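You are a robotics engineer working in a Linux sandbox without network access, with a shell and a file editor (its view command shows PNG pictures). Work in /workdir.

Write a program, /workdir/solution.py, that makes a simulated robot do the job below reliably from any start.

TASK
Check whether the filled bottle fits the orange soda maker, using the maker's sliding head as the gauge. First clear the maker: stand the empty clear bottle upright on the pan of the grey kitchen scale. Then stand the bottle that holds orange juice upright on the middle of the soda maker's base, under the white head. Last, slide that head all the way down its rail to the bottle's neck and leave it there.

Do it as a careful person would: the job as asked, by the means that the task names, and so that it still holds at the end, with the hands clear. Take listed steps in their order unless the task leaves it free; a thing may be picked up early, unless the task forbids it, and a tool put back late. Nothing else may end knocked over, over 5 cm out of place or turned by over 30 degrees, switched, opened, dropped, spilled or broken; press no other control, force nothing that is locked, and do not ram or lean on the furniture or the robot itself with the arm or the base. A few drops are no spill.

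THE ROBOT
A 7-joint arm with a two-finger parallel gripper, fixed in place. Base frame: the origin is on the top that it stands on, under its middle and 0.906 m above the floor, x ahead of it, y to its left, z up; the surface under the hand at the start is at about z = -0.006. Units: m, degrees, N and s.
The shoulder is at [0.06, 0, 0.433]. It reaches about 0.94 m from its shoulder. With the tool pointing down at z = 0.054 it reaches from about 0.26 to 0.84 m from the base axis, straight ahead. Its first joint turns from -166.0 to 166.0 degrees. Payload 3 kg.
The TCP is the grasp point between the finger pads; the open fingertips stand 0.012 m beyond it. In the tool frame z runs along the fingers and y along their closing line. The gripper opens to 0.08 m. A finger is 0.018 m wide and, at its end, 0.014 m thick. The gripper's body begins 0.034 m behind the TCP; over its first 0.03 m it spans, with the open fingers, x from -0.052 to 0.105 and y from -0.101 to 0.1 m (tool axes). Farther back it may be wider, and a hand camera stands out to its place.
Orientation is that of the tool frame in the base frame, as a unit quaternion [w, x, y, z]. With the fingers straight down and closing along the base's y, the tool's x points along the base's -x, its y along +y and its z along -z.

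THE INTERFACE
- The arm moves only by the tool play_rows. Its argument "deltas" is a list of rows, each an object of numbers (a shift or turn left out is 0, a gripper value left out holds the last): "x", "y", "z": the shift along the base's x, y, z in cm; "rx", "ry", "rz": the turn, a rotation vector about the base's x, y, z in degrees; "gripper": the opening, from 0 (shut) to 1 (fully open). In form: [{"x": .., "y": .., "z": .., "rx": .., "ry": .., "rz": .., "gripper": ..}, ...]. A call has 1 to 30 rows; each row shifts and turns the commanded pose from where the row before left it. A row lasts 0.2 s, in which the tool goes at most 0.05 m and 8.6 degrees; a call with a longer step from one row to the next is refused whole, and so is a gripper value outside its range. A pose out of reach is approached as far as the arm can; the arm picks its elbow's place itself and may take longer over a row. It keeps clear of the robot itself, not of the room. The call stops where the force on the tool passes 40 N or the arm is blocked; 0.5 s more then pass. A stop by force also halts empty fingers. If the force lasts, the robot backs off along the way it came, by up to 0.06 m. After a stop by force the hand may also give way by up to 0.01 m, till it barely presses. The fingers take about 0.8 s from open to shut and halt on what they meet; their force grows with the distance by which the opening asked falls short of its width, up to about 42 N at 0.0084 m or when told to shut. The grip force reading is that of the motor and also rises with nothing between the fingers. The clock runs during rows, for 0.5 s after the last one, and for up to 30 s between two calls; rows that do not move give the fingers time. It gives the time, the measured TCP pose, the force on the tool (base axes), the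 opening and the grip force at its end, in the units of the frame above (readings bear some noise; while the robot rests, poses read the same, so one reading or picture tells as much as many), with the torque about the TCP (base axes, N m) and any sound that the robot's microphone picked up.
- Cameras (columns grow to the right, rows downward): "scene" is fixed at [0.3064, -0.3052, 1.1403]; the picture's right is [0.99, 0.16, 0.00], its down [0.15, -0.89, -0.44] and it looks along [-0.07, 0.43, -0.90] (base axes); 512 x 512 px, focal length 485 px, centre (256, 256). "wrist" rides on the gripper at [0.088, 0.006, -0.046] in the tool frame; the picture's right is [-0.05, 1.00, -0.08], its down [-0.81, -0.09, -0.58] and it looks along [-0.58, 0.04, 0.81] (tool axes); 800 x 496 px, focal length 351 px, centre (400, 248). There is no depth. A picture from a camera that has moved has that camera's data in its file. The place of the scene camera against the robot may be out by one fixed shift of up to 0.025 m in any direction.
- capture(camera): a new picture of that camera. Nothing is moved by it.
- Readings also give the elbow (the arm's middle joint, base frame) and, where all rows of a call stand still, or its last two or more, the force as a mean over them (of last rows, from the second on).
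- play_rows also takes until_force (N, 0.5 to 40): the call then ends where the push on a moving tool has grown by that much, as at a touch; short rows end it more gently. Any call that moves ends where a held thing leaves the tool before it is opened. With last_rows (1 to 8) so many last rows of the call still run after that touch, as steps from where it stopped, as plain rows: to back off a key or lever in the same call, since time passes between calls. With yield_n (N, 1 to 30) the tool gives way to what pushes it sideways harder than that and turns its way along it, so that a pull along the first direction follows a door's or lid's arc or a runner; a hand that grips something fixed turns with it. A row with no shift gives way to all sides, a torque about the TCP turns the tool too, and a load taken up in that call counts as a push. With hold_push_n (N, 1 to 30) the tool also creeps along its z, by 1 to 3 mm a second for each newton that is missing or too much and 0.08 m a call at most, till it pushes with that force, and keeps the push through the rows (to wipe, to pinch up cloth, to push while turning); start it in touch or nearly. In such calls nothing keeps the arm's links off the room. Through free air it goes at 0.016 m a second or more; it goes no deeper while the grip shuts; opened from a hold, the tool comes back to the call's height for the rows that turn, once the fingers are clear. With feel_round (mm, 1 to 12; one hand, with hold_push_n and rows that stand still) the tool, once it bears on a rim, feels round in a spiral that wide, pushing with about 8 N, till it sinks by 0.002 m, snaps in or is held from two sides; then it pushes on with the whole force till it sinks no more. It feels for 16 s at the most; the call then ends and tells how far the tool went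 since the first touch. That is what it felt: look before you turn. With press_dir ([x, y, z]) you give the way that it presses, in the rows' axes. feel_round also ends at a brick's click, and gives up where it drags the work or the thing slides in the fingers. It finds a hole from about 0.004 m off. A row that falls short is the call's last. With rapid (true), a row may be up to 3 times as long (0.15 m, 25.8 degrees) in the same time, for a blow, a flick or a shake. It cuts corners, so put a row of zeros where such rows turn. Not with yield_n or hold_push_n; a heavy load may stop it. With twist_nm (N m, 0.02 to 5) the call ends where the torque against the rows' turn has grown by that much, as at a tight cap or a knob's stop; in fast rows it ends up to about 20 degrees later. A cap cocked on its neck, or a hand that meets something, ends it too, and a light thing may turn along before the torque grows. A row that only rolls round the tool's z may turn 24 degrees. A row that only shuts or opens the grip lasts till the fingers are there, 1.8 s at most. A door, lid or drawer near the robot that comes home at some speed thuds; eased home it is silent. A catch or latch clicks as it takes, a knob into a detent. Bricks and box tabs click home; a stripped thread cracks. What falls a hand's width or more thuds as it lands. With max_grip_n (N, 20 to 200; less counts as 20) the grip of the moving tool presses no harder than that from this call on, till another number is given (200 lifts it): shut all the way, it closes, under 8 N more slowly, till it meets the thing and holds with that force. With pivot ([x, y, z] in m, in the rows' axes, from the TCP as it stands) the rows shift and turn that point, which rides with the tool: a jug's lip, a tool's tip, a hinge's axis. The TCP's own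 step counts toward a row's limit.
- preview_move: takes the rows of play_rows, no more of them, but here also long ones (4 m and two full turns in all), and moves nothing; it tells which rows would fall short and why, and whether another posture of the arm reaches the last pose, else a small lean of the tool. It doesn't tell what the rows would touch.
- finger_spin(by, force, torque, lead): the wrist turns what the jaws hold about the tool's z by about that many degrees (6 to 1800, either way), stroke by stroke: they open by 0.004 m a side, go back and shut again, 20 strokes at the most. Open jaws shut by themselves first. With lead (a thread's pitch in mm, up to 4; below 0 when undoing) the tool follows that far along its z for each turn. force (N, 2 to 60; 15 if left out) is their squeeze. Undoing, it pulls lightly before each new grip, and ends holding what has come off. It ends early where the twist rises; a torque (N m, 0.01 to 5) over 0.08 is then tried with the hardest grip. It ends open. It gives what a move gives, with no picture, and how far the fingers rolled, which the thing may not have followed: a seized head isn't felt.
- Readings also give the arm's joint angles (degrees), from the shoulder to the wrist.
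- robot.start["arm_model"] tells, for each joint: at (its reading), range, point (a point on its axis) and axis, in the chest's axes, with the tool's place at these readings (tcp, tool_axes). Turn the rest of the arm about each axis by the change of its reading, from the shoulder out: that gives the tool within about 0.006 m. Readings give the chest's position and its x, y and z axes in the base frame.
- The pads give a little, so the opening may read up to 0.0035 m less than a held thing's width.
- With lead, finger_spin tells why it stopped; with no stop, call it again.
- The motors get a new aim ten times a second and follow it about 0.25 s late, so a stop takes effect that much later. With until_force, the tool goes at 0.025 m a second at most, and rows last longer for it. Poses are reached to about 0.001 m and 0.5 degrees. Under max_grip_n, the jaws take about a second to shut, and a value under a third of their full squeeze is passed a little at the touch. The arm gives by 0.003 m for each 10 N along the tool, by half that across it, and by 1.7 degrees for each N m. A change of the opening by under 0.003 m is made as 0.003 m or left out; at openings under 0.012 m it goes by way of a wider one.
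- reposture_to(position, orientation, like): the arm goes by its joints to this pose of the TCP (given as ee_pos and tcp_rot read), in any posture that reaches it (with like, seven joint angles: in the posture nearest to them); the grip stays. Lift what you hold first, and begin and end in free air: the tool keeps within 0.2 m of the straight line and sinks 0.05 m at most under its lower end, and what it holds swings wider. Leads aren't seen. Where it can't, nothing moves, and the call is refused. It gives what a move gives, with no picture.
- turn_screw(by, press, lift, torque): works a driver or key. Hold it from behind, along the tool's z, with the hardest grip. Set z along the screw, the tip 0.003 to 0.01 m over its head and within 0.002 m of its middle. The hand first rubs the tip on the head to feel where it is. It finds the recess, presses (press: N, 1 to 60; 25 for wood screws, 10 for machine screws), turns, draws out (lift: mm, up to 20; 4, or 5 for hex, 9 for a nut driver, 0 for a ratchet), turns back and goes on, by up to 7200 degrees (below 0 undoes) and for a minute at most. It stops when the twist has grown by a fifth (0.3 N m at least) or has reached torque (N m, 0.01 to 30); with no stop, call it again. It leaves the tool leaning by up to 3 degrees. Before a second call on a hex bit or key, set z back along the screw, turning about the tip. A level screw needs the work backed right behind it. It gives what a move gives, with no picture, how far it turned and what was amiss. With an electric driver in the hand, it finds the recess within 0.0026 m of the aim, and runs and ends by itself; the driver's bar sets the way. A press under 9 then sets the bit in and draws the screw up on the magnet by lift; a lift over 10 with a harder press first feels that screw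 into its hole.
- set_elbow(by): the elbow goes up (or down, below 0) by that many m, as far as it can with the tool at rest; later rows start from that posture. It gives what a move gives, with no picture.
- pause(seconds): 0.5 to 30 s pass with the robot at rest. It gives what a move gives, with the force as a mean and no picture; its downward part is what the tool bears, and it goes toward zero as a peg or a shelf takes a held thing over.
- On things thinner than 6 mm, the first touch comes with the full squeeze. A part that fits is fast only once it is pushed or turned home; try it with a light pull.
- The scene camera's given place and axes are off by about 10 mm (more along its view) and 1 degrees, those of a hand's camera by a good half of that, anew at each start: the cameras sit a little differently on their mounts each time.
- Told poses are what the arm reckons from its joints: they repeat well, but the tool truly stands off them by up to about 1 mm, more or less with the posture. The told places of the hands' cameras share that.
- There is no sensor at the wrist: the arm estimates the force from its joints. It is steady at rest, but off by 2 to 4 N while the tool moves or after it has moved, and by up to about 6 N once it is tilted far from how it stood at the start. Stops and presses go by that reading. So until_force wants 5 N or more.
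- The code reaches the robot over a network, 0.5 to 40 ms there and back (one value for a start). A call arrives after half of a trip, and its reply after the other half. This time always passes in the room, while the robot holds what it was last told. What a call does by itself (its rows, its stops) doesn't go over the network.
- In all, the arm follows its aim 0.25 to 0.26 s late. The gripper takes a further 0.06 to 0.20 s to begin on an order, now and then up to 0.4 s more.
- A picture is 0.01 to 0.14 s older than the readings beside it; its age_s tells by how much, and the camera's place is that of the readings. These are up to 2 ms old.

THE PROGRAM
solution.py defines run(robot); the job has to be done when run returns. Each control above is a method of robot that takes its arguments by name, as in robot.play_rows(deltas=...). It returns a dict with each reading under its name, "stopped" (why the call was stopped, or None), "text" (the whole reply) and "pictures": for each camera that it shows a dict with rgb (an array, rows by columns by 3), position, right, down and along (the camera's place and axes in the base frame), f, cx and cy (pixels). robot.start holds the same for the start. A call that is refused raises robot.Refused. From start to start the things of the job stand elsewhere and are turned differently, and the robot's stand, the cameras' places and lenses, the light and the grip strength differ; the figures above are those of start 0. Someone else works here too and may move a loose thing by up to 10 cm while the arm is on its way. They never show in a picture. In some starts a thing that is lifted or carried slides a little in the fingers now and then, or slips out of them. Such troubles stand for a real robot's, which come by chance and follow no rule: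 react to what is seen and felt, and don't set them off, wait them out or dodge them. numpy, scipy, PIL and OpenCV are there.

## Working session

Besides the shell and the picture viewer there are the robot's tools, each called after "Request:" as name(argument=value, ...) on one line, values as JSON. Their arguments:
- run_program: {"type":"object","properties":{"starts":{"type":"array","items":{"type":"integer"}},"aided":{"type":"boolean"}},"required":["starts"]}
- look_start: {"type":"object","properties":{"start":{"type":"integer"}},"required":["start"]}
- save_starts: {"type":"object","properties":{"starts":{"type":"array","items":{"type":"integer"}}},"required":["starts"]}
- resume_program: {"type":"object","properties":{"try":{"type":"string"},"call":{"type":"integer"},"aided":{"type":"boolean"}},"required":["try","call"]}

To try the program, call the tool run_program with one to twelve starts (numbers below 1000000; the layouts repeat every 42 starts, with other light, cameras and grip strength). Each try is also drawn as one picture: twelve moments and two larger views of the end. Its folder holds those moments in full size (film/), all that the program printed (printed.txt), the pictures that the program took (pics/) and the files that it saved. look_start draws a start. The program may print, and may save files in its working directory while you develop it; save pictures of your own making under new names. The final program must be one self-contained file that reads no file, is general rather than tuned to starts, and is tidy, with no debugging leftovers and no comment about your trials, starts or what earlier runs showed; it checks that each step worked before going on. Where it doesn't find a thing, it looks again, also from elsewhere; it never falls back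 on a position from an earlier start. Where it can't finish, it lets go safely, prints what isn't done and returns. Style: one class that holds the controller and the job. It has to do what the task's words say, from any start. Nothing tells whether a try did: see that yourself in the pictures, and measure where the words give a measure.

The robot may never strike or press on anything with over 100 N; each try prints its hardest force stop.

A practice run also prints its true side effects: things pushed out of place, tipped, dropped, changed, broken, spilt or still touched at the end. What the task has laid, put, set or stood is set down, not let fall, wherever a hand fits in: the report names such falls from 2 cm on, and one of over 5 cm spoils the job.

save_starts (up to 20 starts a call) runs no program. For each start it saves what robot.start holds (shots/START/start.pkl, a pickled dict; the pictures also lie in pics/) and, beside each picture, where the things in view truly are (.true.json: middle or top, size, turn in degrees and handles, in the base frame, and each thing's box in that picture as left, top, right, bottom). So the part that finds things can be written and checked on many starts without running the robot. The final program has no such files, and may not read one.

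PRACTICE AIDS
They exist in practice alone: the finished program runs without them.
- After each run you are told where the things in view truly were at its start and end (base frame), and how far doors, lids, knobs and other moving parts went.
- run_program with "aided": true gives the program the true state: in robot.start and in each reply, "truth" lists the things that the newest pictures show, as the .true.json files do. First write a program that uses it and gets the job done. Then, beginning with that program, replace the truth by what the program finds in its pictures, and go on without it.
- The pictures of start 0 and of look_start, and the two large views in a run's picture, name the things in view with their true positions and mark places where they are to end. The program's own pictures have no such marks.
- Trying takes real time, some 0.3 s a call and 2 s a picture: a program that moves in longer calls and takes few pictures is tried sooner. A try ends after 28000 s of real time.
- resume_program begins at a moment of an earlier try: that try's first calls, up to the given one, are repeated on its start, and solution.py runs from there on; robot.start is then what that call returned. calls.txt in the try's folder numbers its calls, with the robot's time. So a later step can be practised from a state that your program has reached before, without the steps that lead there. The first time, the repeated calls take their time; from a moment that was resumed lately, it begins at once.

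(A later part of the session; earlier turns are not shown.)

```bash
cd /workdir; cat src/head.py src/motion.py
```

```text
"""Clear the soda maker, stand the juice bottle in it and slide its head down."""

from itertools import combinations
from types import SimpleNamespace

import cv2
import numpy as np
from scipy.ndimage import map_coordinates
from scipy.optimize import least_squares
from scipy.sparse.csgraph import dijkstra
from scipy.spatial.transform import Rotation
from scipy.stats import qmc

UP = np.array([0.0, 0.0, 1.0])
DEGREE = np.pi / 180

# Sizes in m. The maker's frame has its origin where a bottle stands and x toward the column;
# the scale's has its origin on the middle of the pan and x away from the display.
BOTTLES = ("empty", "juice")
BOTTLE_HEIGHT, BOTTLE_RADIUS, NECK_RADIUS = 0.206, 0.04, 0.0215
BOTTLE_PROFILE = ((0.13, 0.185), (BOTTLE_RADIUS, NECK_RADIUS))
BASE_THICKNESS, BASE_HALF_WIDTH = 0.016, 0.065
COLUMN_X, COLUMN_RADIUS = 0.125, 0.044
HEAD_BOTTOM, HEAD_TOP, HEAD_TRAVEL = 0.283, 0.319, 0.075
SCALE_THICKNESS, SCALE_HALF_WIDTH, SCALE_FRONT, SCALE_BACK = 0.018, 0.085, -0.128, 0.092

# Spots of each thing, in its own frame, and the colour cue that they show.
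PATCHES = {
    "maker": [("paint", [(COLUMN_X, 0, z) for z in np.linspace(0.05, 0.33, 8)]),
              ("paint", [(x, y, 0) for x in (-0.05, 0, 0.05) for y in (-0.05, 0.05)]),
              ("white", [(x, 0, 0.3) for x in (-0.01, 0.02, 0.05)])],
    "head": [("white", [(x, y, HEAD_TOP) for x in (-0.02, 0.02, 0.06) for y in (-0.02, 0.02)]),
             ("white", [(-0.035, y, HEAD_BOTTOM + 0.012) for y in (-0.02, 0.02)])],
    "scale": [("grey", [(x, y, 0) for x in (-0.11, -0.05, 0.01, 0.07) for y in (-0.065, 0, 0.065)]),
              ("wood", [(x, y, -SCALE_THICKNESS) for x in (-0.08, 0.04) for y in (-0.11, 0.11)]
               + [(x, 0, -SCALE_THICKNESS) for x in (-0.15, 0.115)])],
    "juice": [("juice", [(x, y, z) for x in (-0.018, 0.018) for y in (-0.018, 0.018) for z in (0.02, 0.075)])],
    "empty": []}
# The least likeness of edges and of colours at which a thing counts as seen: in a wide search, and where it is expected.
SEEN_ANEW = {"maker": (0.38, 0.4), "scale": (0.42, 0.5), "juice": (0.45, 0.25), "empty": (0.43, 0)}
SEEN_AGAIN = {"maker": (0.33, 0.1), "scale": (0.4, 0.4), "juice": (0.42, 0), "empty": (0.31, 0), "head": (0.2, 0.3)}

# A bottle is taken by its neck with the fingers this far below level, so that the hand fits under the head.
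GRIP_HEIGHT, GRIP_PITCH = 0.195, 20 * DEGREE
APPROACH = 0.09
LIFT, PORCH_LIFT = 0.011, 0.02
CLUTTER_HEIGHT = 0.15
SAFE_GAP = 0.035
MAP_CELL, MAP_CORNER, MAP_SHAPE = 0.004, np.array([-0.6, -0.9]), (190, 310)

# Spheres that cover the hand with the last link, and a held bottle: x, y, z in the tool frame, and radius.
HAND_SPHERES = np.array(
    [(0, y, z, r) for y in (-0.08, -0.04, 0, 0.04, 0.08) for z, r in ((-0.054, 0.022), (-0.08, 0.028))]
    + [(0, y, -0.008, 0.014) for y in (-0.05, 0.05)]
    + [(0.093, 0, -0.054, 0.022), (0.06, 0, -0.08, 0.014), (-0.034, 0, -0.08, 0.024),
       (0.04, -0.04, -0.125, 0.03), (0, 0, -0.145, 0.047), (0, 0, -0.2, 0.05), (0, 0, -0.25, 0.055)])
LOAD_SPHERES = np.array([(depth * np.cos(GRIP_PITCH), 0, depth * np.sin(GRIP_PITCH), radius) for depth, radius in
                         ((0.005, 0.025), (0.045, 0.035), (0.085, 0.043), (0.13, 0.043), (0.175, 0.045))])

# Kinds of posture: the hand hanging down, and the hand reaching in from the side with the wrist above it.
HANGING = np.radians([0, 0, 0, 120, 0, 60, -45])
REACHING = np.radians([0, 22, 0, 138, -95, 65, -195])
# Turns of the joints that raise the hand.
RAISING = np.array([0, -0.8, 0, -0.3, 0, -0.5, 0])
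# How much a turn of each joint moves the hand, for comparing ways.
LEVERAGE = np.array([1, 1, 0.8, 0.8, 0.5, 0.5, 0.3])


class SodaJob:
    """Controller and job: find the things, plan round them, move and check each step.

    A place is x, y, z and yaw. A stance is the TCP's x, y and z, the azimuth and downward pitch of the fingers,
    and the angle of the third joint, which swings the elbow.
    """

    def __init__(self, robot):
        self.robot = robot
        self.now = robot.start
        self.arm = {key: np.array(value, float) for key, value in robot.start["arm_model"].items()}
        self.chest = np.array(robot.start["chest position"])
        self.shoulder = self.chest + self.arm["point"][1]
        self.random = np.random.default_rng(0)
        self.mount = np.zeros(6)
        self.tints = None
        self.places = {}
        self.clutter_map = None
        self.held = None
        self.trail = []
        self.head_down = False

    # ------------------------------------------------------------------ geometry

    @property
    def position(self):
        return np.array(self.now["ee_pos"])

    @property
    def rotation(self):
        w, x, y, z = self.now["tcp_rot"]
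        return Rotation.from_quat([x, y, z, w]).as_matrix()

    @property
    def joints(self):
        return np.radians(self.now["joint angles"])

    @property
    def worktop(self):
        return self.places["maker"][2] - BASE_THICKNESS

    @staticmethod
    def wrapped(angle):
        return (angle + np.pi) % (2 * np.pi) - np.pi

    @staticmethod
    def heading(angle):
        return np.stack([np.cos(angle), np.sin(angle), np.zeros_like(angle)], -1)

    @staticmethod
    def turned(points, yaw):
        """Points turned about the vertical."""
        x, y, z = np.moveaxis(np.asarray(points, float), -1, 0)
        cos, sin = np.cos(yaw), np.sin(yaw)
        return np.stack(np.broadcast_arrays(cos * x - sin * y, sin * x + cos * y, z), -1)

    def on(self, place, points):
        """Points of a thing's own frame in the base frame."""
        return place[..., :3] + self.turned(points, place[..., 3])

    def seen_from(self, name, points):
        """Points of the base frame in a thing's own frame."""
        return self.turned(points[..., :3] - self.places[name][:3], -self.places[name][3])

    def bearing(self, points):
        return np.arctan2(points[..., 1] - self.shoulder[1], points[..., 0] - self.shoulder[0])

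    def tool(self, azimuth, pitch):
        """Tool orientation: fingers along an azimuth, pitched down, closing level, camera underneath."""
        ahead, cos, sin = self.heading(azimuth), np.cos(pitch)[..., None], np.sin(pitch)[..., None]
        z, x = ahead * cos - UP * sin, -ahead * sin - UP * cos
        return np.stack([x, np.cross(z, x), z], -1)

    def level(self, points):
        """Height of what a bottle would stand on at some points."""
        x, y, _ = self.seen_from("maker", points).T
        rise = BASE_THICKNESS * (np.maximum(abs(x), abs(y)) < BASE_HALF_WIDTH)
        x, y, _ = self.seen_from("scale", points).T
        return self.worktop + rise + SCALE_THICKNESS * ((SCALE_FRONT < x) & (x < SCALE_BACK) & (abs(y) < SCALE_HALF_WIDTH))

    # ------------------------------------------------------------------ planning

    def forward(self, joints):
        """TCP, tool orientation, and each joint's point and axis, for a batch of postures."""
        turn = np.tile(np.eye(3), (len(joints), 1, 1))
        shift = np.tile(self.chest, (len(joints), 1))
        points, axes = [], []
        for angle, point, axis in zip((joints - np.radians(self.arm["at"])).T, self.arm["point"], self.arm["axis"]):
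            points.append(turn @ point + shift)
            axes.append(turn @ axis)
            turn = turn @ Rotation.from_rotvec(np.outer(angle, axis)).as_matrix()
            shift = points[-1] - turn @ point
        return turn @ self.arm["tcp"] + shift, turn @ self.arm["tool_axes"].T, np.array(points), np.array(axes)

    def postures(self, stances):
        """Joint angles for stances, found by easing the arm into each from a like one, and whether they reach them."""
        kinds = np.where(stances[:, 4:5] < 45 * DEGREE, REACHING, HANGING)
        joints = kinds.copy()
        joints[:, 0] += self.bearing(stances) - self.bearing(self.stances(joints))
        change = stances - self.stances(joints)
        change[:, 3] = self.wrapped(change[:, 3])
        for rest in np.linspace(0.875, -0.5, 12).clip(0):
            aim = stances - rest * change
            joints[:, 2] = aim[:, 5]
            tcp, tool, points, axes = self.forward(joints)
            miss = np.hstack([aim[:, :3] - tcp, 0.15 * np.cross(tool, self.tool(aim[:, 3], aim[:, 4]), axis=1).sum(2)])
            slopes = np.concatenate([np.cross(axes, tcp - points), 0.3 * axes], 2).transpose(1, 0, 2)
            slopes[:, 2] = 0
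            step = (slopes @ np.linalg.solve(slopes.transpose(0, 2, 1) @ slopes + 1e-4 * np.eye(6), miss[..., None]))[..., 0]
            joints += step / (abs(step).max(1, keepdims=True) / 0.6).clip(1)
        return kinds + self.wrapped(joints - kinds), np.linalg.norm(miss, axis=1) < 0.001

    def within_limits(self, joints):
        return joints.clip(*np.radians(self.arm["range"] + (2, -2)).T)

    def stances(self, joints):
        tcp, tool, _, _ = self.forward(joints)
        x, y, z = tool.T
        return np.column_stack([tcp, np.arctan2(-y[0], y[1]), np.arctan2(-z[2], -x[2]), joints[:, 2]])

    def block(self, place, x, y, length, width, radius, bottom, top, weight=30):
        """An upright rounded block in a thing's frame: middle, half sides, rounding, heights and cost of touching it."""
        middle = self.on(place, (x, y, 0))
        return [*middle[:2], place[3], length, width, radius, middle[2] + bottom, middle[2] + top, weight]

    def bottle_blocks(self, place):
        return [self.block(place, 0, 0, 0, 0, BOTTLE_RADIUS, -1, 0.15),
                self.block(place, 0, 0, 0, 0, NECK_RADIUS + 0.002, -1, BOTTLE_HEIGHT)]

    def obstacles(self, bottles):
        """Blocks to keep off: the robot's stand, the maker, its surroundings and some bottles."""
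        base = np.zeros(4)
        blocks = [self.block(base, *self.shoulder[:2], 0, 0, 0.1, -1, self.shoulder[2] + 0.08),
                  self.block(base, -0.03, 0.03, 0.18, 0.17, 0, -1, 0.1, 3),
                  self.block(base, -0.16, 0.16, 0, 0, 0.05, -1, 2)]
        if "maker" not in self.places:
            return blocks + [self.block(base, 0, 0, 2, 2, 0, -1, 0.43, 10)]
        maker = self.places["maker"]
        blocks += [self.block(maker, COLUMN_X, 0, 0, 0, COLUMN_RADIUS, -1, 0.35),
                   self.block(maker, 0.021, 0, 0.046, 0.023, 0.01, HEAD_BOTTOM - HEAD_TRAVEL * self.head_down, HEAD_TOP),
                   self.block(maker, 0, 0, 0, 0, 0.004, 0.25, HEAD_TOP)]
        # Room is left for the wall behind the maker and for the row of appliances that it stands in.
        blocks += [self.block(maker, *room, 10) for room in (
            (0.7, 0, 0.5, 2, 0, -1, 2), (0.1, 0.29, 0.26, 0.1, 0.05, -1, 0.35), (-0.08, 0.2, 0.03, 0, 0.115, -1, 0.175),
            (0.2, -0.2, 0.19, 0.02, 0.035, -1, 0.42))]
        if "scale" in self.places:
            blocks.append(self.block(np.r_[self.places["scale"][:3], maker[3]], 0.46, -0.1, 0.2, 0.32, 0.05, -1, 0.19, 10))
        return blocks + [block for name in bottles if name in self.places and name != self.held
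                         for block in self.bottle_blocks(self.places[name])]

    def gaps(self, joints, blocks, loaded):
        """For each posture, the distance of arm, hand and load from each block."""
        tcp, tool, points, axes = self.forward(joints)
        spheres = np.vstack([HAND_SPHERES, LOAD_SPHERES]) if loaded else HAND_SPHERES
        elbow, wrist = points[3], points[5]
        links = np.stack([elbow, (elbow + wrist) / 2, wrist + 0.05 * axes[5], wrist - 0.05 * axes[5]], 1)
        centres = np.concatenate([links, tcp[:, None] + spheres[:, :3] @ tool.transpose(0, 2, 1)], 1).astype(np.float32)
        radii = np.r_[0.08, 0.075, 0.065, 0.065, spheres[:, 3]].astype(np.float32)
        x, y, yaw, length, width, radius, bottom, top, _ = np.array(blocks, np.float32).T
        dx, dy, z = centres[..., :1] - x, centres[..., 1:2] - y, centres[..., 2:]

        def outside(a, b):
            return np.sqrt(a.clip(0) ** 2 + b.clip(0) ** 2) + np.maximum(a, b).clip(None, 0)

        level = outside(abs(dx * np.cos(yaw) + dy * np.sin(yaw)) - length,
                        abs(dy * np.cos(yaw) - dx * np.sin(yaw)) - width) - radius
        return (outside(level, np.maximum(bottom - z, z - top)) - radii[:, None]).min(1)

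    def strain(self, joints, blocks, loaded):
        """Cost of postures, which grows near obstacles and joint limits and with a straight wrist or an arm that is low or leans back."""
        near = (1 - self.gaps(joints, blocks, loaded) / SAFE_GAP).clip(0) ** 3 @ np.array(blocks)[:, -1]
        low, high = self.arm["range"].T
        margin = np.minimum(np.degrees(joints) - low, high - np.degrees(joints))
        points = self.forward(joints)[2]
        cramped = np.column_stack([(15 - margin) / 8, 10 * (2 - margin), (30 - np.degrees(joints[:, 5])) / 10,
                                   (-30 - np.degrees(joints[:, 1])) / 10, (0.27 - points[5][:, 2]) / 0.03, (0.45 - points[3][:, 2]) / 0.05])
        return near + (cramped.clip(0) ** 2).sum(1) + 0.3 * joints[:, 2] ** 2

    def easiest(self, choices, dislike=0, bottles=BOTTLES, loaded=False):
        """Of some series of stances without the elbow's swing, the least strained one with its best swing."""
        swings = np.radians(np.arange(-75, 61, 15))
        stances = np.array([[[(*stance, swing) for stance in series] for series in choices] for swing in swings])
        joints, reached = self.postures(stances.reshape(-1, 6))
        costs = np.where(reached, self.strain(joints, self.obstacles(bottles), loaded), np.inf)
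        costs = costs.reshape(stances.shape[:3]).mean(2) + dislike
        if costs.min() > 300:
            raise RuntimeError("the hand has no room to get there")
        return stances[np.unravel_index(costs.argmin(), costs.shape)]

    def burden(self, joints, lowest):
        """Cost of passing through postures; the TCP is to stay above `lowest` and a held bottle upright."""
        tcp, tool, _, _ = self.forward(joints)
        costs = 1 + self.strain(joints, self.obstacles(BOTTLES), self.held) + ((lowest - tcp[:, 2]).clip(0) / 0.008) ** 2
        if self.held:
            costs += (((tool @ self.tool(0, GRIP_PITCH)[2] - UP) / (7 * DEGREE)) ** 2).sum(1)
        return costs

    def efforts(self, starts, ends, lowest):
        """Costs and lengths of straight moves between postures."""
        lengths = np.linalg.norm((ends - starts) * LEVERAGE, axis=1)
        counts = (lengths / 0.06).astype(int) + 2
        move = np.repeat(np.arange(len(counts)), counts)
        part = np.concatenate([(np.arange(count) + 0.5) / count for count in counts])
        costs = self.burden(starts[move] + part[:, None] * (ends - starts)[move], lowest)
        return 0.15 + lengths * np.bincount(move, costs) / counts, lengths

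    def scattered(self, way, spread, rise):
        """Random postures round a way, and above it; with a bottle in the hand, such as keep it upright."""
        marks = self.random.uniform(0, len(way) - 1, 300)
        near = np.stack([np.interp(marks, np.arange(len(way)), column) for column in way.T], 1)
        rises = self.random.uniform(0, rise, (len(marks), 1))
        if self.held:
            stances = self.random.normal(self.stances(near) + rises * (0, 0, 0.3, 0, 0, 0), spread * np.array([0.4, 0.4, 0.2, 2, 0, 2]))
            stances[:, 4] = GRIP_PITCH
            near = self.postures(stances)[0]
        else:
            near = self.random.normal(near + rises * RAISING, spread / LEVERAGE)
        near = self.within_limits(near)[np.argsort(marks)].reshape(30, -1, 7)
        return near[np.arange(30), self.burden(near.reshape(-1, 7), 0).reshape(30, -1).argmin(1)]

    def route(self, goal):
        """A cheap way to a posture: the shortest path through random postures near the best way so far."""
        way = np.array([self.joints, self.within_limits(goal)])
        lowest = self.forward(way)[0][:, 2].min()
        for spread, rise in ((0, 0), (0.15, 0.5), (0.25, 0.2), (0.12, 0), (0.06, 0), (0.03, 0)):
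            joints = np.vstack([way, self.scattered(way, spread, rise)]) if spread else way
            first, second = np.triu_indices(len(joints), 1)
            graph = np.zeros((len(joints), len(joints)))
            graph[first, second], lengths = self.efforts(joints[first], joints[second], lowest)
            costs, previous = dijkstra(graph, directed=False, indices=0, return_predecessors=True)
            path = [len(way) - 1]
            while path[0]:
                path.insert(0, previous[path[0]])
            way = joints[path]
            if costs[path[-1]] < 0.5 + 1.4 * lengths[path[-1] - 1]:
                break
        return way

    # ------------------------------------------------------------------ moving

    def command(self, control, **arguments):
        """Call one of the robot's controls, and keep its readings and the posture that it led to."""
        self.now = control(**arguments)
        self.trail.append(self.joints)

    def check_grip(self):
        """Tell whether the hand is as it should be: empty, or still shut on a bottle's neck."""
        return not self.held or abs(self.now["grip_width"] - 2 * NECK_RADIUS) < 0.006

    def reposture(self, joints, splits=4):
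        """Go to a posture, in shorter moves where a long one is refused; tell whether the arm got there."""
        (tcp,), (tool,), _, _ = self.forward(joints[None])
        try:
            self.command(self.robot.reposture_to, position=tcp.tolist(), like=np.degrees(joints).tolist(),
                         orientation=np.roll(Rotation.from_matrix(tool).as_quat(), 1).tolist())
        except self.robot.Refused:
            if splits and self.reposture((self.joints + joints) / 2, splits - 1):
                self.reposture(joints, splits - 1)
        return np.linalg.norm(self.position - tcp) < 0.02

    def free(self, path):
        """Tell whether a path of postures keeps off the robot's stand, the maker and the bottles."""
        blocks = [block for block in self.obstacles(BOTTLES) if block[-1] > 10]
        gaps = self.gaps(np.concatenate(np.linspace(path[:-1], path[1:], 25, axis=1)), blocks, self.held)
        return (gaps.min(0) > gaps[[0, -1]].min(0).clip(None, 0.005) - 0.005).all()

    def follow(self, path):
        """Go along a path of postures by the joints; tell whether a held bottle stayed in the hand."""
        if not self.free(path):
            raise RuntimeError("there is no free way for the arm")
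        for start, end in zip(path[:-1], path[1:]):
            for joints in np.linspace(start, end, int(abs((end - start) * LEVERAGE).max() / 0.9) + 2)[1:]:
                if not self.reposture(joints):
                    raise RuntimeError("the arm was stopped on its way")
                if not self.check_grip():
                    return False
        return True

    def travel(self, stance, roll=0):
        """Go round the obstacles to a stance, with the hand rolled from it by some angle."""
        for _ in range(4):
            path = self.route(self.postures(stance[None])[0][0] + (0, 0, 0, 0, 0, 0, roll))
            if self.free(path):
                break
        return self.follow(path)

    def sweep(self, start, end):
        """Go by the joints through the stances between two; tell whether a held bottle stayed in the hand."""
        count = int(np.linalg.norm((end - start) / (0.06, 0.06, 0.06, 0.4, 0.4, 0.4))) + 2
        return self.follow(np.vstack([self.joints, self.within_limits(self.postures(np.linspace(start, end, count))[0])]))

    def glide(self, position, step=0.005, touch=12):
        """Shift the tool in a straight line until it touches something; tell whether it arrived with its load."""
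        shift = position[:3] - self.position
        count = min(int(np.linalg.norm(shift) / step) + 1, 30)
        row = dict(zip("xyz", (100 * shift / count).tolist()))
        self.command(self.robot.play_rows, deltas=[row] * count, until_force=touch)
        return np.linalg.norm(self.position - position[:3]) < 0.004 and self.check_grip()

    def jaws(self, opening):
        self.command(self.robot.play_rows, deltas=[{"gripper": opening}, {}, {}])
```

```bash
cd /workdir; cat src/job.py
```

```text
    # ------------------------------------------------------------------ finding things

    def find(self, name, views, guess, spread):
        """Note where a thing is if the views show it near a guess; tell whether they do."""
        place = self.search(name, views, guess, spread)
        others = [self.places[other] for other in BOTTLES if other in self.places and other != name]
        if name in BOTTLES and any(np.linalg.norm((place - other)[:2]) < BOTTLE_RADIUS for other in others):
            return False
        if (self.likeness(name, place[None], views)[:, 0] < (SEEN_ANEW if spread[0] > 0.02 else SEEN_AGAIN)[name]).any():
            return False
        self.places[name] = place
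        return True

    def hover(self, point, azimuth, pitch, back=0, freedom=0.4):
        """Hang the hand some way back from a point, raised and turned as far as the arm needs it to have room."""
        shifts = [(rise, turn) for rise in (0, 0.03, 0.08, 0.15) for turn in np.arange(-freedom, freedom + 0.1, 0.2)]
        choices = [[(*point + rise * UP - back * self.heading(azimuth + turn), azimuth + turn, pitch * DEGREE)] for rise, turn in shifts]
        self.travel(self.easiest(choices, np.abs(shifts) @ (15, 1.3))[0])

    def look_from(self, *stance, **leeway):
        self.hover(*stance, **leeway)
        return self.look()

    def look_at(self, place, azimuth, height):
        return self.look_from(place[:3] + height * UP, azimuth, 100, back=0.1, freedom=3)

    def peek(self, stance):
        """A view down on a bottle from a drawn-back grip stance, with the hand rolled so that its camera is on top."""
        self.travel(stance, np.pi)
        return self.look()

    def look_round(self, bearings, radius=0.38):
        """Views from high above the worktop, the camera turned differently in each."""
        return [self.look_from(self.shoulder * (1, 1, 0) + radius * self.heading(bearing) + 0.52 * UP,
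                               bearing + 0.3 * (-1) ** index, 110) for index, bearing in enumerate(np.radians(bearings))]

    def look_at_maker(self):
        maker = self.places["maker"]
        return [self.look_from(self.on(maker, point), maker[3] + azimuth * DEGREE, pitch) for point, azimuth, pitch in
                (((-0.1, -0.16, 0.46), 65, 88), ((-0.16, -0.04, 0.36), 15, 80), ((-0.14, 0.04, 0.42), -45, 100))]

    def seek(self, name, views):
        """Find a thing again: in the views if it is where it was, or else round there by looking from several sides."""
        place, turn = self.places[name], 0 if name in BOTTLES else 1
        near, wide = (0.012, 0.012, 0, 0.05 * turn), (0.13, 0.13, 0, 0.6 * turn)
        if self.find(name, views, place, near):
            return
        views = []
        for side, height in ((-0.7, 0.36), (0.4, 0.38), (-1.7, 0.4), (2, 0.38), (-0.2, 0.48)):
            views = [*views[-2:], self.look_at(place, self.bearing(place) + side, height)]
            if self.find(name, views[-1:], place, near) or (views[1:] and self.find(name, views, place, wide)):
                return
        raise RuntimeError(f"the {name} {'bottle is not seen standing' if name in BOTTLES else 'is not seen'}")

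    def unmoved(self, name, views):
        """Tell whether a thing is still at its noted place; if not, note the new one."""
        place = self.places[name]
        self.seek(name, views)
        if np.linalg.norm((self.places[name] - place)[:3]) > 0.009:
            return False
        self.places[name] = place
        return True

    def survey(self):
        """Calibrate the hand's camera, find the maker, the scale and both bottles, and map the worktop."""
        for bearings, radius in (((65, 20, -25, -70), 0.38), ((-100, -55, -5, 40, 85), 0.45), ((80, 40, 0, -40, -85), 0.33)):
            views = self.look_round(bearings, radius)
            self.calibrate(views)
            if not self.find("maker", views, np.array([0.35, 0, BASE_THICKNESS - 0.005, 0]), (0.55, 0.85, 0, np.pi)):
                continue
            views += self.look_at_maker()
            self.calibrate(views)
            if not self.find("maker", views, self.places["maker"], (0.02, 0.02, 0.016, 0.1)):
                continue
            maker = self.places["maker"]
            # The scale's display faces the worktop's front, as the maker does.
            in_reach = np.array([0.3, 0, self.worktop + SCALE_THICKNESS, maker[3]])
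            if (self.find("scale", views, in_reach, (0.45, 0.6, 0, np.pi / 2))
                    and (self.find("empty", views, maker, (0.03, 0.03, 0, 0)) or self.find("empty", views, maker, (0.12, 0.12, 0, 0)))
                    and self.find("juice", views, maker, (0.5, 0.5, 0, 0))):
                self.map_clutter(views)
                return
        raise RuntimeError("the maker, the scale and the two bottles were not all found")

    def map_clutter(self, views):
        """Note, for each spot round the maker, how much of a bottle's footprint there is not bare worktop."""
        cells = np.moveaxis(np.indices(MAP_SHAPE), 0, -1) * MAP_CELL + MAP_CORNER
        points = self.on(self.places["maker"], np.dstack([cells, np.full(MAP_SHAPE, -BASE_THICKNESS)]))
        tints, inside = map(np.array, zip(*(self.sample(view.tint, self.project(view, points)) for view in views)))
        strength, hue = (np.ma.median(np.ma.array(part, mask=~inside), 0).filled(0) for part in (tints.real, tints.imag))
        covered = (np.hypot((strength - 1.02) / 0.25, (hue + 0.015) / 0.12) - 0.6).clip(0, 1)
        covered[np.linalg.norm(points - self.places["juice"][:3], axis=2) < BOTTLE_RADIUS + 0.01] = 0
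        footprint = cv2.getStructuringElement(cv2.MORPH_ELLIPSE, (25, 25))
        self.clutter_map = cv2.GaussianBlur(cv2.filter2D(covered, -1, footprint / footprint.sum()), (0, 0), 1)

    def clutter(self, points):
        cells = (self.seen_from("maker", points)[:, :2] - MAP_CORNER) / MAP_CELL
        return map_coordinates(self.clutter_map, cells.T, order=1, cval=1)

    # ------------------------------------------------------------------ handling bottles

    def in_maker(self, foot):
        x, y, _ = self.seen_from("maker", foot)
        return x > -0.09 and abs(y) < 0.09

    def porch(self, foot):
        """Where the lifted bottle's foot has open air above it: over its spot, or over bare worktop before the maker."""
        if not self.in_maker(foot):
            return foot[:3] + PORCH_LIFT * UP
        shifts = np.array([(x, y, 0) for x in (-0.012, 0, 0.012) for y in (-0.03, -0.015, 0)])
        spots = self.on(self.places["maker"], shifts + (-0.11, 0, PORCH_LIFT))
        return spots[np.argmin(self.clutter(spots) + 3 * np.linalg.norm(shifts, axis=1))]

    def grip_stances(self, foot, bottles):
        """Stances for taking or leaving a bottle on a spot: drawn back, at the neck and on the porch."""
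        neck, porch = foot[:3] + GRIP_HEIGHT * UP, self.porch(foot) + GRIP_HEIGHT * UP
        turns = np.radians(np.arange(-142, -9, 4))
        choices = [[(*point, azimuth, GRIP_PITCH) for point in (neck - APPROACH * self.tool(azimuth, GRIP_PITCH)[:, 2], neck, porch)]
                   for azimuth in self.bearing(foot) + turns]
        return self.easiest(choices, (turns + 1.15) ** 2, bottles)

    def pick(self, name, stances):
        """Take a bottle by its neck and lift it; tell whether it is held. Gives up if anything is seen to have moved."""
        place = self.places[name]
        views = [self.look_at(place, stances[0, 3], 0.34)]
        if not all(self.unmoved(thing, views) for thing in (name, "juice" if name == "empty" else "maker")):
            return False
        views.append(self.peek(stances[0]))
        if not self.unmoved(name, views[1:]):
            return False
        self.find(name, views, place, (0.009, 0.009, 0, 0))
        back, neck = stances[:2] + np.r_[(self.places[name] - place)[:3], 0, 0, 0]
        self.travel(back)
        if self.glide(neck):
            self.jaws(0)
            self.held = name
            if self.check_grip() and self.glide(neck[:3] + LIFT * UP):
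                return True
        self.let_go()
        return False

    def carry(self, origin, target):
        """Take the held bottle from the grip stances of one spot to just above another; tell whether it is still held."""
        start, end = origin[2].copy(), target[2].copy()
        if np.linalg.norm((target - origin)[1, :3]) < 0.04:
            return self.slide(target[1, :3] + LIFT * UP)
        if self.in_maker(self.position) and not self.slide(start):
            return False
        track = np.linspace(start, end, 30)[:, :3]
        clutter = self.clutter(track)
        other = self.places["juice" if self.held == "empty" else "empty"]
        if clutter.max() < clutter[[0, -1]].min() + 0.2 and np.linalg.norm(track[:, :2] - other[:2], axis=1).min() > 0.095:
            start[2] = end[2] = max(start[2], end[2])
            arrived = self.sweep(start, end)
        else:
            start[2] = end[2] = self.worktop + CLUTTER_HEIGHT + GRIP_HEIGHT
            arrived = self.sweep(origin[2], start) and self.travel(end) and self.sweep(end, target[2])
        return arrived and (not self.in_maker(target[1]) or self.slide(target[1, :3] + LIFT * UP))

    def slide(self, position):
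        """Move the held bottle in a straight line; tell whether it is still held."""
        if self.check_grip() and not self.glide(position) and self.check_grip() and not self.glide(position) and self.check_grip():
            raise RuntimeError("the carried bottle or the hand met something")
        return self.check_grip()

    def set_down(self):
        """Lower the held bottle until it bears on something."""
        lowest = np.r_[self.position[:2], self.worktop + GRIP_HEIGHT - 0.012]
        while self.check_grip():
            height = self.position[2]
            self.glide(lowest, step=0.002, touch=7)
            if min(height - self.position[2], self.position[2] - GRIP_HEIGHT - self.level(self.position)) < 0.003:
                break

    def let_go(self):
        """Open the fingers and draw them back."""
        if self.held:
            self.places[self.held] = np.r_[self.position[:2], self.level(self.position), 0]
            if self.check_grip():
                self.jaws(0.6)
        self.jaws(1)
        self.held = None
        self.glide(self.position - APPROACH * self.rotation[:, 2])

    def transfer(self, name, origin, spot):
        """Move a bottle from where the given grip stances take it to a spot; give views of it where it was left."""
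        target = self.grip_stances(spot, set(BOTTLES) - {name})
        if not self.pick(name, origin):
            return []
        self.trail = [self.joints]
        try:
            self.carry(origin, target)
        except RuntimeError:
            for joints in self.trail[::-1]:
                self.reposture(joints)
            raise
        finally:
            self.set_down()
            self.let_go()
        views = [self.peek(self.stances(self.joints[None])[0])]
        self.seek(name, views)
        return views

    # ------------------------------------------------------------------ the job

    def clear_maker(self):
        """Stand the empty bottle on the scale, first setting the juice aside if it is in the hand's way."""
        stances = self.grip_stances(self.places["empty"], ())
        sweep = self.postures(np.concatenate(np.linspace(stances[:-1], stances[1:], 5)))[0]

        def room(place):
            return self.gaps(sweep, self.bottle_blocks(place), True).min()

        juice = self.places["juice"]
        if room(juice) < 0.012:
            spots = self.on(self.places["maker"], [(x, y, -BASE_THICKNESS) for x in np.arange(-0.3, -0.06, 0.008)
                                                   for y in np.arange(-0.3, -0.1, 0.008)])
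            spots = spots[np.argsort(self.clutter(spots) + 0.3 * np.linalg.norm(spots - juice[:3], axis=1))]
            spot = next((spot for spot in spots[self.clutter(spots) < 0.3] if room(np.r_[spot, 0]) > 0.022), None)
            if spot is None:
                raise RuntimeError("the juice bottle is in the way and there is no room beside it")
            self.transfer("juice", self.grip_stances(juice, ["empty"]), spot)
            return
        if self.transfer("empty", stances, self.places["scale"]):
            self.inspect_scale()

    def inspect_scale(self):
        views = [self.look_at(self.places["scale"], self.bearing(self.places["scale"]) + 2, 0.36)]
        for name in ("scale", "empty"):
            self.seek(name, views)

    def load_maker(self):
        """Stand the juice bottle under the head and measure where it stands on the base."""
        if self.transfer("juice", self.grip_stances(self.places["juice"], ["empty"]), self.places["maker"]):
            views = self.look_at_maker()
            for name in ("maker", "juice"):
                self.seek(name, views)

    def lower_head(self):
        """Push the head down to its stop with the shut fingers, and see whether it stays there."""
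        maker = self.places["maker"]
        touch = self.on(maker, (0, 0, HEAD_TOP + 0.012))
        above, stop = touch + 0.04 * UP, touch - HEAD_TRAVEL * UP
        self.travel(self.easiest([[(*above, maker[3], np.pi / 2)]])[0])
        self.jaws(0)
        self.glide(stop + 0.008 * UP, touch=32)
        self.glide(stop - 0.014 * UP, step=0.001, touch=10)
        self.glide(above, touch=40)
        self.jaws(1)
        views = [self.look_from(self.on(maker, (-0.12, -0.04, 0.38)), maker[3] + 25 * DEGREE, 80)]
        self.head_down = self.find("head", views, maker - (0, 0, 0.04, 0), (0, 0, 0.05, 0)) and maker[2] - self.places["head"][2] > HEAD_TRAVEL - 0.01

    def undone(self):
        """The steps still to do, in their order."""
        def off(name, support):
            known = name in self.places and support in self.places
            return abs(self.seen_from(support, self.places[name])).max() if known else np.inf

        steps = [(off("empty", "scale") < 0.03, self.clear_maker, "stand the empty bottle on the scale"),
                 (off("juice", "maker") < 0.007, self.load_maker, "stand the juice bottle on the maker's base"),
                 (self.head_down, self.lower_head, "slide the maker's head down")]
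        return [(step, words) for done, step, words in steps if not done]

    def withdraw(self):
        self.hover(np.array([0.42, 0, 0.54]), 0, 90)

    def attempt(self, step):
        """Take a step; tell whether it ran to its end."""
        try:
            step()
        except (RuntimeError, self.robot.Refused) as trouble:
            print(f"Trouble: {trouble}.")
            return False
        return True

    def work(self):
        if self.attempt(self.survey):
            troubles = 0
            for _ in range(16):
                if troubles > 3 or not self.undone():
                    break
                troubles += not self.attempt(self.undone()[0][0])
                if not self.undone():
                    self.attempt(self.inspect_scale)
        self.attempt(self.withdraw)
        print("\n".join(f"Not done: {words}." for _, words in self.undone()) or "Done: the juice bottle fits the soda maker.")
```

```bash
cd /workdir; cat src/vision.py
```

```text
    # ------------------------------------------------------------------ pictures

    def look(self):
        self.command(self.robot.pause, seconds=0.6)
        return self.prepared(self.robot.capture(camera="wrist")["pictures"]["wrist"])

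    def prepared(self, picture):
        """A view: the camera's data, colour cues, and edges as complex numbers of twice their angle."""
        rgb = np.ascontiguousarray(picture["rgb"], np.uint8)
        axes = Rotation.from_matrix(np.column_stack([picture[key] for key in ("right", "down", "along")]))
        view = SimpleNamespace(rgb=rgb, position=np.array(picture["position"], float), axes=axes, focal=picture["f"],
                               centre=complex(picture["cx"] - 0.5, picture["cy"] - 0.5), edges=[])
        for blur in (3.0, 1.5, 0.8):
            smooth = cv2.GaussianBlur(rgb.astype(np.float32), (0, 0), blur)
            slope = blur * (cv2.Sobel(smooth, -1, 1, 0) + 1j * cv2.Sobel(smooth, -1, 0, 1)) / 8
            view.contrast = (slope ** 2).mean(2)
            view.edges.append(view.contrast / ((abs(slope) ** 2).mean(2) + 3))
        view.tint, view.cues = self.cues(np.log(smooth + 4))
        return view

    def cues(self, colour):
        """From log colours: the tint as a complex multiple of the worktop's, and colour cues from 0 to 1."""
        def ramp(value, low, high):
            return ((value - low) / (high - low)).clip(0, 1)

        def commonest(guess):
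            tints = tint[(light > np.log(40)) & (light < np.log(240))]
            for reach in (0.3, 0.2, 0.15, 0.1):
                alike = np.r_[guess, tints[abs(tints - guess) < reach]]
                guess = complex(np.median(alike.real), np.median(alike.imag))
            return guess

        light, green, blue = np.moveaxis(colour, 2, 0)
        tint = light - green + 1j * (green - blue)
        if self.tints is None:
            cast = commonest(0j)
            self.tints = cast, commonest(cast + 0.4 + 0.4j) - cast
        cast, worktop = self.tints
        tint -= cast
        wood = ramp(abs(tint - worktop), 0.27, 0.14)
        light = light - np.average(light, weights=wood + 1e-3)
        red, yellow, neutral = tint.real, tint.imag, ramp(abs(tint), 0.33, 0.18)
        return tint / worktop, {
            "wood": wood,
            "grey": neutral * ramp(light, -0.7, -0.4),
            "white": neutral * ramp(light, 0, 0.3),
            "paint": ramp(red, 0.25, 0.5) * ramp(red - yellow, 0.05, 0.25),
            "juice": ramp(np.minimum(red, yellow), 0.1, 0.25) * ramp(red - yellow, 0.35, 0.15) * ramp(light, -0.1, 0.25)}

    def pose(self, view):
        """Place and axes of a view's camera, with the correction of its mount."""
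        return view.position + view.axes.apply(self.mount[:3]), (view.axes * Rotation.from_rotvec(self.mount[3:])).as_matrix()

    def project(self, view, points):
        """Pixels (column + row j) of points; far outside the picture for those behind the camera."""
        eye, axes = self.pose(view)
        x, y, depth = np.moveaxis((points - eye) @ axes, -1, 0)
        return view.centre + view.focal * (x + 1j * y) / depth.clip(1e-6)

    def rays(self, view, pixels):
        slope = (pixels - view.centre) / view.focal
        rays = np.stack([slope.real, slope.imag, np.ones(slope.shape)], -1) @ self.pose(view)[1].T
        return rays / np.linalg.norm(rays, axis=-1, keepdims=True)

    @staticmethod
    def sample(image, pixels):
        """An image's values at pixels (0 outside it), and which pixels lie in it."""
        columns, rows = np.rint(pixels.real), np.rint(pixels.imag)
        inside = (columns >= 0) & (columns < image.shape[1]) & (rows >= 0) & (rows < image.shape[0])
        return image[(rows * inside).astype(int), (columns * inside).astype(int)] * inside, inside

    def calibrate(self, views):
        """Correct the hand camera's mount so that rays to the same spot from different views meet."""
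        sift = cv2.SIFT_create(3000, contrastThreshold=0.015, enable_precise_upscale=True)
        features = [(view, *sift.detectAndCompute(cv2.cvtColor(view.rgb, cv2.COLOR_RGB2GRAY), None)) for view in views]
        pairs = []
        for (one, spots, looks), (other, other_spots, other_looks) in combinations(features, 2):
            if min(len(spots), len(other_spots)) > 8 and np.linalg.norm(one.position - other.position) > 0.03:
                pixels = [(complex(*spots[best.queryIdx].pt), complex(*other_spots[best.trainIdx].pt))
                          for best, second in cv2.BFMatcher().knnMatch(looks, other_looks, k=2)
                          if best.distance < 0.75 * second.distance]
                pairs.append((one, other, np.reshape(pixels, (-1, 2))))

        def misses(mount):
            self.mount = mount
            parts = [0.3 * mount / np.repeat([0.005, 0.01], 3)]
            for one, other, pixels in pairs:
                rays = np.stack([self.rays(one, pixels[:, 0]), self.rays(other, pixels[:, 1])])
                normals = np.cross(self.pose(one)[0] - self.pose(other)[0], rays)
                parts.append(one.focal * (normals[0] * rays[1]).sum(1) / np.sqrt((normals ** 2).sum((0, 2))))
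            return np.concatenate(parts)

        for limit in (10, 2):
            kept = abs(misses(self.mount)) < limit
            self.mount = least_squares(lambda mount: misses(mount)[kept], self.mount,
                                       loss="cauchy", f_scale=limit / 5, x_scale=0.005).x

    # ------------------------------------------------------------------ what things look like

    @staticmethod
    def border(back, front, half_width, height, sides):
        """Short strokes along the sides of a level rectangle, of which the back comes last."""
        corners = np.array([(x, y * half_width, height) for x, y in ((back, -1), (front, -1), (front, 1), (back, 1))])
        strokes = []
        for start, end in zip(corners[:sides], np.roll(corners, -1, 0)):
            marks = np.linspace(start, end, int(np.linalg.norm(end - start) / 0.014) + 2)
            strokes.append(np.stack([marks[:-1], marks[1:]], 1))
        return np.concatenate(strokes)

    def ring(self, radius, height, angles):
        """Strokes of a level circle about the origin."""
        return radius * self.heading(angles[..., None] + (-0.02, 0.02)) + height * UP

    def flanks(self, eye, profile, heights):
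        """Strokes of the two sides of an upright round body, as seen from eyes."""
        heights = np.add.outer(heights, (-0.001, 0.001))
        radii = np.interp(heights, *profile)
        taper = np.diff(radii) / np.diff(heights)
        x, y, z = eye.T[:, :, None, None]
        spread = np.arccos(((radii + taper * (z - heights)) / np.hypot(x, y)).clip(-1, 1))
        return np.concatenate([radii[..., None] * self.heading(np.arctan2(y, x) + side * spread) + heights[..., None] * UP
                               for side in (-1, 1)], 1)

    def outline(self, name, places, view):
        """Pixels and normals of the edges that a thing would show at each of some places."""
        eye = self.turned(self.pose(view)[0] - places[:, :3], -places[:, 3])
        if name == "maker":
            parts = [self.border(0.07, -BASE_HALF_WIDTH, BASE_HALF_WIDTH, -0.003, 3),
                     self.flanks(eye, ([0], [COLUMN_RADIUS]), np.linspace(0.04, 0.32, 10)) + (COLUMN_X, 0, 0)]
        elif name == "head":
            parts = [self.border(0.07, -0.033, 0.031, height, 3) for height in (HEAD_BOTTOM + 0.003, HEAD_TOP - 0.003)]
        elif name == "scale":
            parts = [self.border(SCALE_BACK, SCALE_FRONT, SCALE_HALF_WIDTH, -0.002, 4)]
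        else:
            facing = np.arctan2(eye[:, 1:2], eye[:, :1])
            parts = [self.flanks(eye, BOTTLE_PROFILE, np.linspace(0.012, 0.2, 14)),
                     self.ring(BOTTLE_RADIUS, 0.004, facing + np.linspace(-1.3, 1.3, 6)),
                     self.ring(NECK_RADIUS, BOTTLE_HEIGHT, facing + np.arange(8) * np.pi / 4)]
        strokes = np.concatenate([np.broadcast_to(part, (len(places), *part.shape[-3:])) for part in parts], 1)
        ends = self.project(view, self.on(places[:, None, None], strokes))
        return ends.mean(2), 1j * np.exp(1j * np.angle(ends[..., 1] - ends[..., 0]))

    def likeness(self, name, places, views, sharpness=1):
        """How well views show a thing's edges, and its colours, at each of some places (0 to 1 each)."""
        found, expected = np.zeros((2, 2, len(places)))
        for view in views:
            pixels, normals = self.outline(name, places, view)
            edges, inside = self.sample(view.edges[sharpness], pixels)
            found[0] += ((edges / normals ** 2).real.clip(0) ** 4).mean(1)
            expected[0] += inside.mean(1)
            for cue, points in PATCHES[name]:
                shade, inside = self.sample(view.cues[cue], self.project(view, self.on(places[:, None], points)))
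                found[1] += shade.mean(1) / len(PATCHES[name])
                expected[1] += inside.mean(1) / len(PATCHES[name])
        return found / expected.clip(max(0.6, 0.3 * len(views)))

    def search(self, name, views, guess, spread):
        """The place within `spread` of a guess that fits best, by ever finer random tries."""
        spread = np.asarray(spread, float)
        grain = np.minimum(spread, (0.012, 0.012, 0.004, 0.2))
        count = int(np.clip(np.prod((2 * spread / (0.008, 0.008, 0.02, 0.5)).clip(1)), 400, 20000))
        places = guess + spread * (2 * qmc.Halton(4, seed=self.random).random(count) - 1)
        for sharpness, keep, part in ((0, 200, 1.5), (0, 100, 1), (0, 50, 0.5), (1, 20, 0.25), (1, 10, 0.1), (1, 1, 0)):
            if name in BOTTLES:
                places[:, 2] = self.level(places)
            best = places[np.argsort((-2, -1) @ self.likeness(name, places, views, sharpness))[:keep]]
            places = np.vstack([best, self.random.normal(best.repeat(12, 0), part * grain)])
            places = places.clip(guess - spread, guess + spread)
        return self.refined(name, views, best[0], spread > 0)

    def refined(self, name, views, place, free):
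        """A place whose free numbers are fitted to the nearest edges in the views."""
        def moved(change):
            return (place + change * free)[None]

        for reach in (4, 3, 2):
            offsets = np.arange(-reach, reach + 0.1, 0.5)
            targets = []
            for view in views:
                pixels, normals = (part[0] for part in self.outline(name, place[None], view))
                contrast = self.sample(view.contrast, pixels[:, None] + offsets * normals[:, None])[0]
                contrast = (contrast / normals[:, None] ** 2).real.clip(0) * np.exp(-(offsets / reach) ** 2)
                peak = contrast.max(1)
                shift = (contrast ** 3 @ offsets) / (contrast ** 3 + 1e-9).sum(1)
                targets.append((view, pixels + shift * normals, peak / (peak + 6) / normals))

            def misses(change):
                return np.concatenate([((self.outline(name, moved(change), view)[0][0] - target) * weight).real
                                       for view, target, weight in targets] + [change * (100, 100, 100, 10)])

            place = moved(least_squares(misses, np.zeros(4), loss="cauchy", f_scale=reach / 3, x_scale=0.002).x)[0]
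        return place
```

```bash
cd /workdir; cat src/spy.py src/devrun.py src/run.py build.sh; cat runs/015_start28/pics/003_wrist.json; ls dev; cat dev/common.py
```

```text
class Spy:
    """Development only: logs calls."""
    def __init__(s, robot):
        s.r = robot; s.start = robot.start; s.Refused = robot.Refused; s.log = []; s.last = robot.start; s.truth = {}; s.tag = ''; s.newest = []
        s.note(robot.start)
    def note(s, r):
        if r.get('truth'): s.newest = r['truth']
        for t in r.get('truth') or []:
            n = t['name']; p = np.array(t.get('centre', t.get('top')))
            if n == 'soda bottle':
                if not any(np.allclose(p, o, atol=0.0015) for o in s.truth.setdefault('bottles', [])):
                    s.truth['bottles'].append(p); print('      TRUTH bottle', p, 'tilt', t.get('tilt'))
            else:
                if n in s.truth and not any(w in n for w in ('half', 'egg', 'jar')) and np.linalg.norm(p - s.truth[n].get('centre', s.truth[n].get('top'))) > 0.003: print('      TRUTH moved', n, p)
                s.truth[n] = t
    def __getattr__(s, name):
        def call(**k):
            try: r = getattr(s.r, name)(**k)
            except s.Refused as e:
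                print('   REFUSED', name, e, np.round(k.get('position', 0), 3), np.round(k.get('like', 0))); raise
            if 'ee_pos' in r:
                s.last = r
                known = ('time_s', 'ee_pos', 'tcp_rot', 'force', 'wrist_torque', 'grip_width', 'gripper_force', 'joint angles', 'elbow', 'chest', 'joints allow', 'mean force', 'stops so far')
                print('  ', name[:6], len(k.get('deltas', ())), r['time_s'], r['ee_pos'], 'F', r['force'], 'g', r['grip_width'], r['gripper_force'], np.round(r['joint angles']).astype(int).tolist(), '|'.join(l for l in r['text'].split('\n') if not l.startswith(known)))
            if name == 'capture':
                pics = {c: {a: b for a, b in p.items() if a != 'rgb'} for c, p in r['pictures'].items()}
                s.log.append(dict(tag=s.tag, now={a: b for a, b in s.last.items() if a not in ('pictures', 'truth')}, pictures=pics, truth=r.get('truth')))
                print('   capture', len(s.log) - 1, k['camera'], s.tag)
            s.note(r)
            return r
        return call
    def save(s):
        import pickle; pickle.dump(s.log, open('log.pkl', 'wb'))


class Dev(SodaJob):
    def look(self):
        import sys
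        f = sys._getframe(1); names = []
        while f and f.f_code.co_name != 'work': names.append(f.f_code.co_name); f = f.f_back
        self.robot.tag = '/'.join(n for n in names[::-1] if n not in ('look_from', 'transfer', '<listcomp>', 'attempt'))
        return super().look()
    def search(self, name, views, guess, spread):
        p = super().search(name, views, guess, spread); e = ''
        key = {'maker': 'soda maker base', 'scale': 'kitchen scale pan', 'head': 'x'}.get(name, 'soda bottle')
        T = [np.array(t['top']) if 'top' in t else np.r_[t['centre'][:2], t['foot_top_z'][0]] for t in getattr(self.robot, 'newest', []) if t['name'] == key]
        if T: e = 'err %s' % (1000 * min((p[:3] - t for t in T), key=np.linalg.norm)).round(1)
        print('   SEARCH', name, len(views), spread[0], p, self.likeness(name, p[None], views)[:, 0].round(2), e)
        return p
    def grip_stances(self, foot, bottles):
        s = super().grip_stances(foot, bottles); q = self.postures(s)[0]
        print('   STANCES rel', self.seen_from('maker', foot).round(3), 'psi', np.degrees(s[0, 3] - self.places['maker'][3]).round(), 'swing', np.degrees(s[0, 5]).round(), 'strain', self.strain(q, self.obstacles(bottles), False).round(1))
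        return s


def run(robot):
    import io, contextlib, traceback
    np.set_printoptions(precision=4, suppress=True, linewidth=200)
    out = io.StringIO()
    with contextlib.redirect_stdout(out):
        spy = Spy(robot)
        try:
            Dev(spy).work()
        except Exception:
            print(traceback.format_exc())
        spy.save()
    open('trace.txt', 'w').write(out.getvalue())
    L = out.getvalue().strip().split('\n'); print('\n'.join(l for l in L[:-1] if l.startswith(('Trouble', 'Not done'))), L[-1])


def run(robot):
    SodaJob(robot).work()
cd /workdir; cat src/head.py src/motion.py src/vision.py src/job.py > dev/sol.py; cat dev/sol.py src/spy.py src/devrun.py > solution.py
{"position": [0.2159, 0.2782, 0.5919], "right": [-0.9889, 0.1489, 0.0019], "down": [0.1449, 0.9595, 0.2415], "along": [0.0342, 0.2391, -0.9704], "f": 318.7, "cx": 400.0, "cy": 248.0, "age_s": 0.05}V0.pkl
c1.py
c2.py
c3.py
common.py
data.py
ed.py
fake.py
fam.py
lib.py
m.png
mont.py
o1.txt
o2.txt
s.sh
s2.py
s3.py
s4.py
scene0.png
scene1.png
scene2.png
scene3.png
scene4.png
sim.py
simall.sh
sol.py
summ.py
summ.txt
t1.py
t2.py
t3.py
t4.py
tr.sh
v1.py
v10.py
v2.py
v3.py
v4.py
v5.py
v6.py
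v7.py
v8.py
v9.py
wrist0.png
wrist1.png
wrist2.png
wrist3.png
wrist4.png
from data import *
from sol import *
import time,sys,os
np.set_printoptions(precision=2,suppress=True,linewidth=200)
class F:
    def __init__(s,n): s.start=pickle.load(open(f'/workdir/shots/{n%42}/start.pkl','rb'))
def err(p,t):
    d=p-t; return np.r_[1000*SodaJob.turned(d[:3],-t[3]),np.degrees((d[3]+np.pi)%(2*np.pi)-np.pi)].round(1)
def each(runs):
    for run in runs:
        n=int(run.split('start')[1]);L=load(run);T=truth(n);j=SodaJob(F(n))
        V=[j.prepared(l['pic']) for l in L]
        f=f'/workdir/runs/{run}/mount.npy'
        if os.path.exists(f): j.mount=np.load(f)
        else: j.calibrate(V[:4]);j.calibrate(V[:7]);np.save(f,j.mount)
        j.places=dict(T)
        for l in L: l['bottles']=[np.r_[t['centre'][:2],t['foot_top_z'][0],0] for t in l['truth'] or [] if t['name']=='soda bottle']
        yield run,L,T,j,V
```

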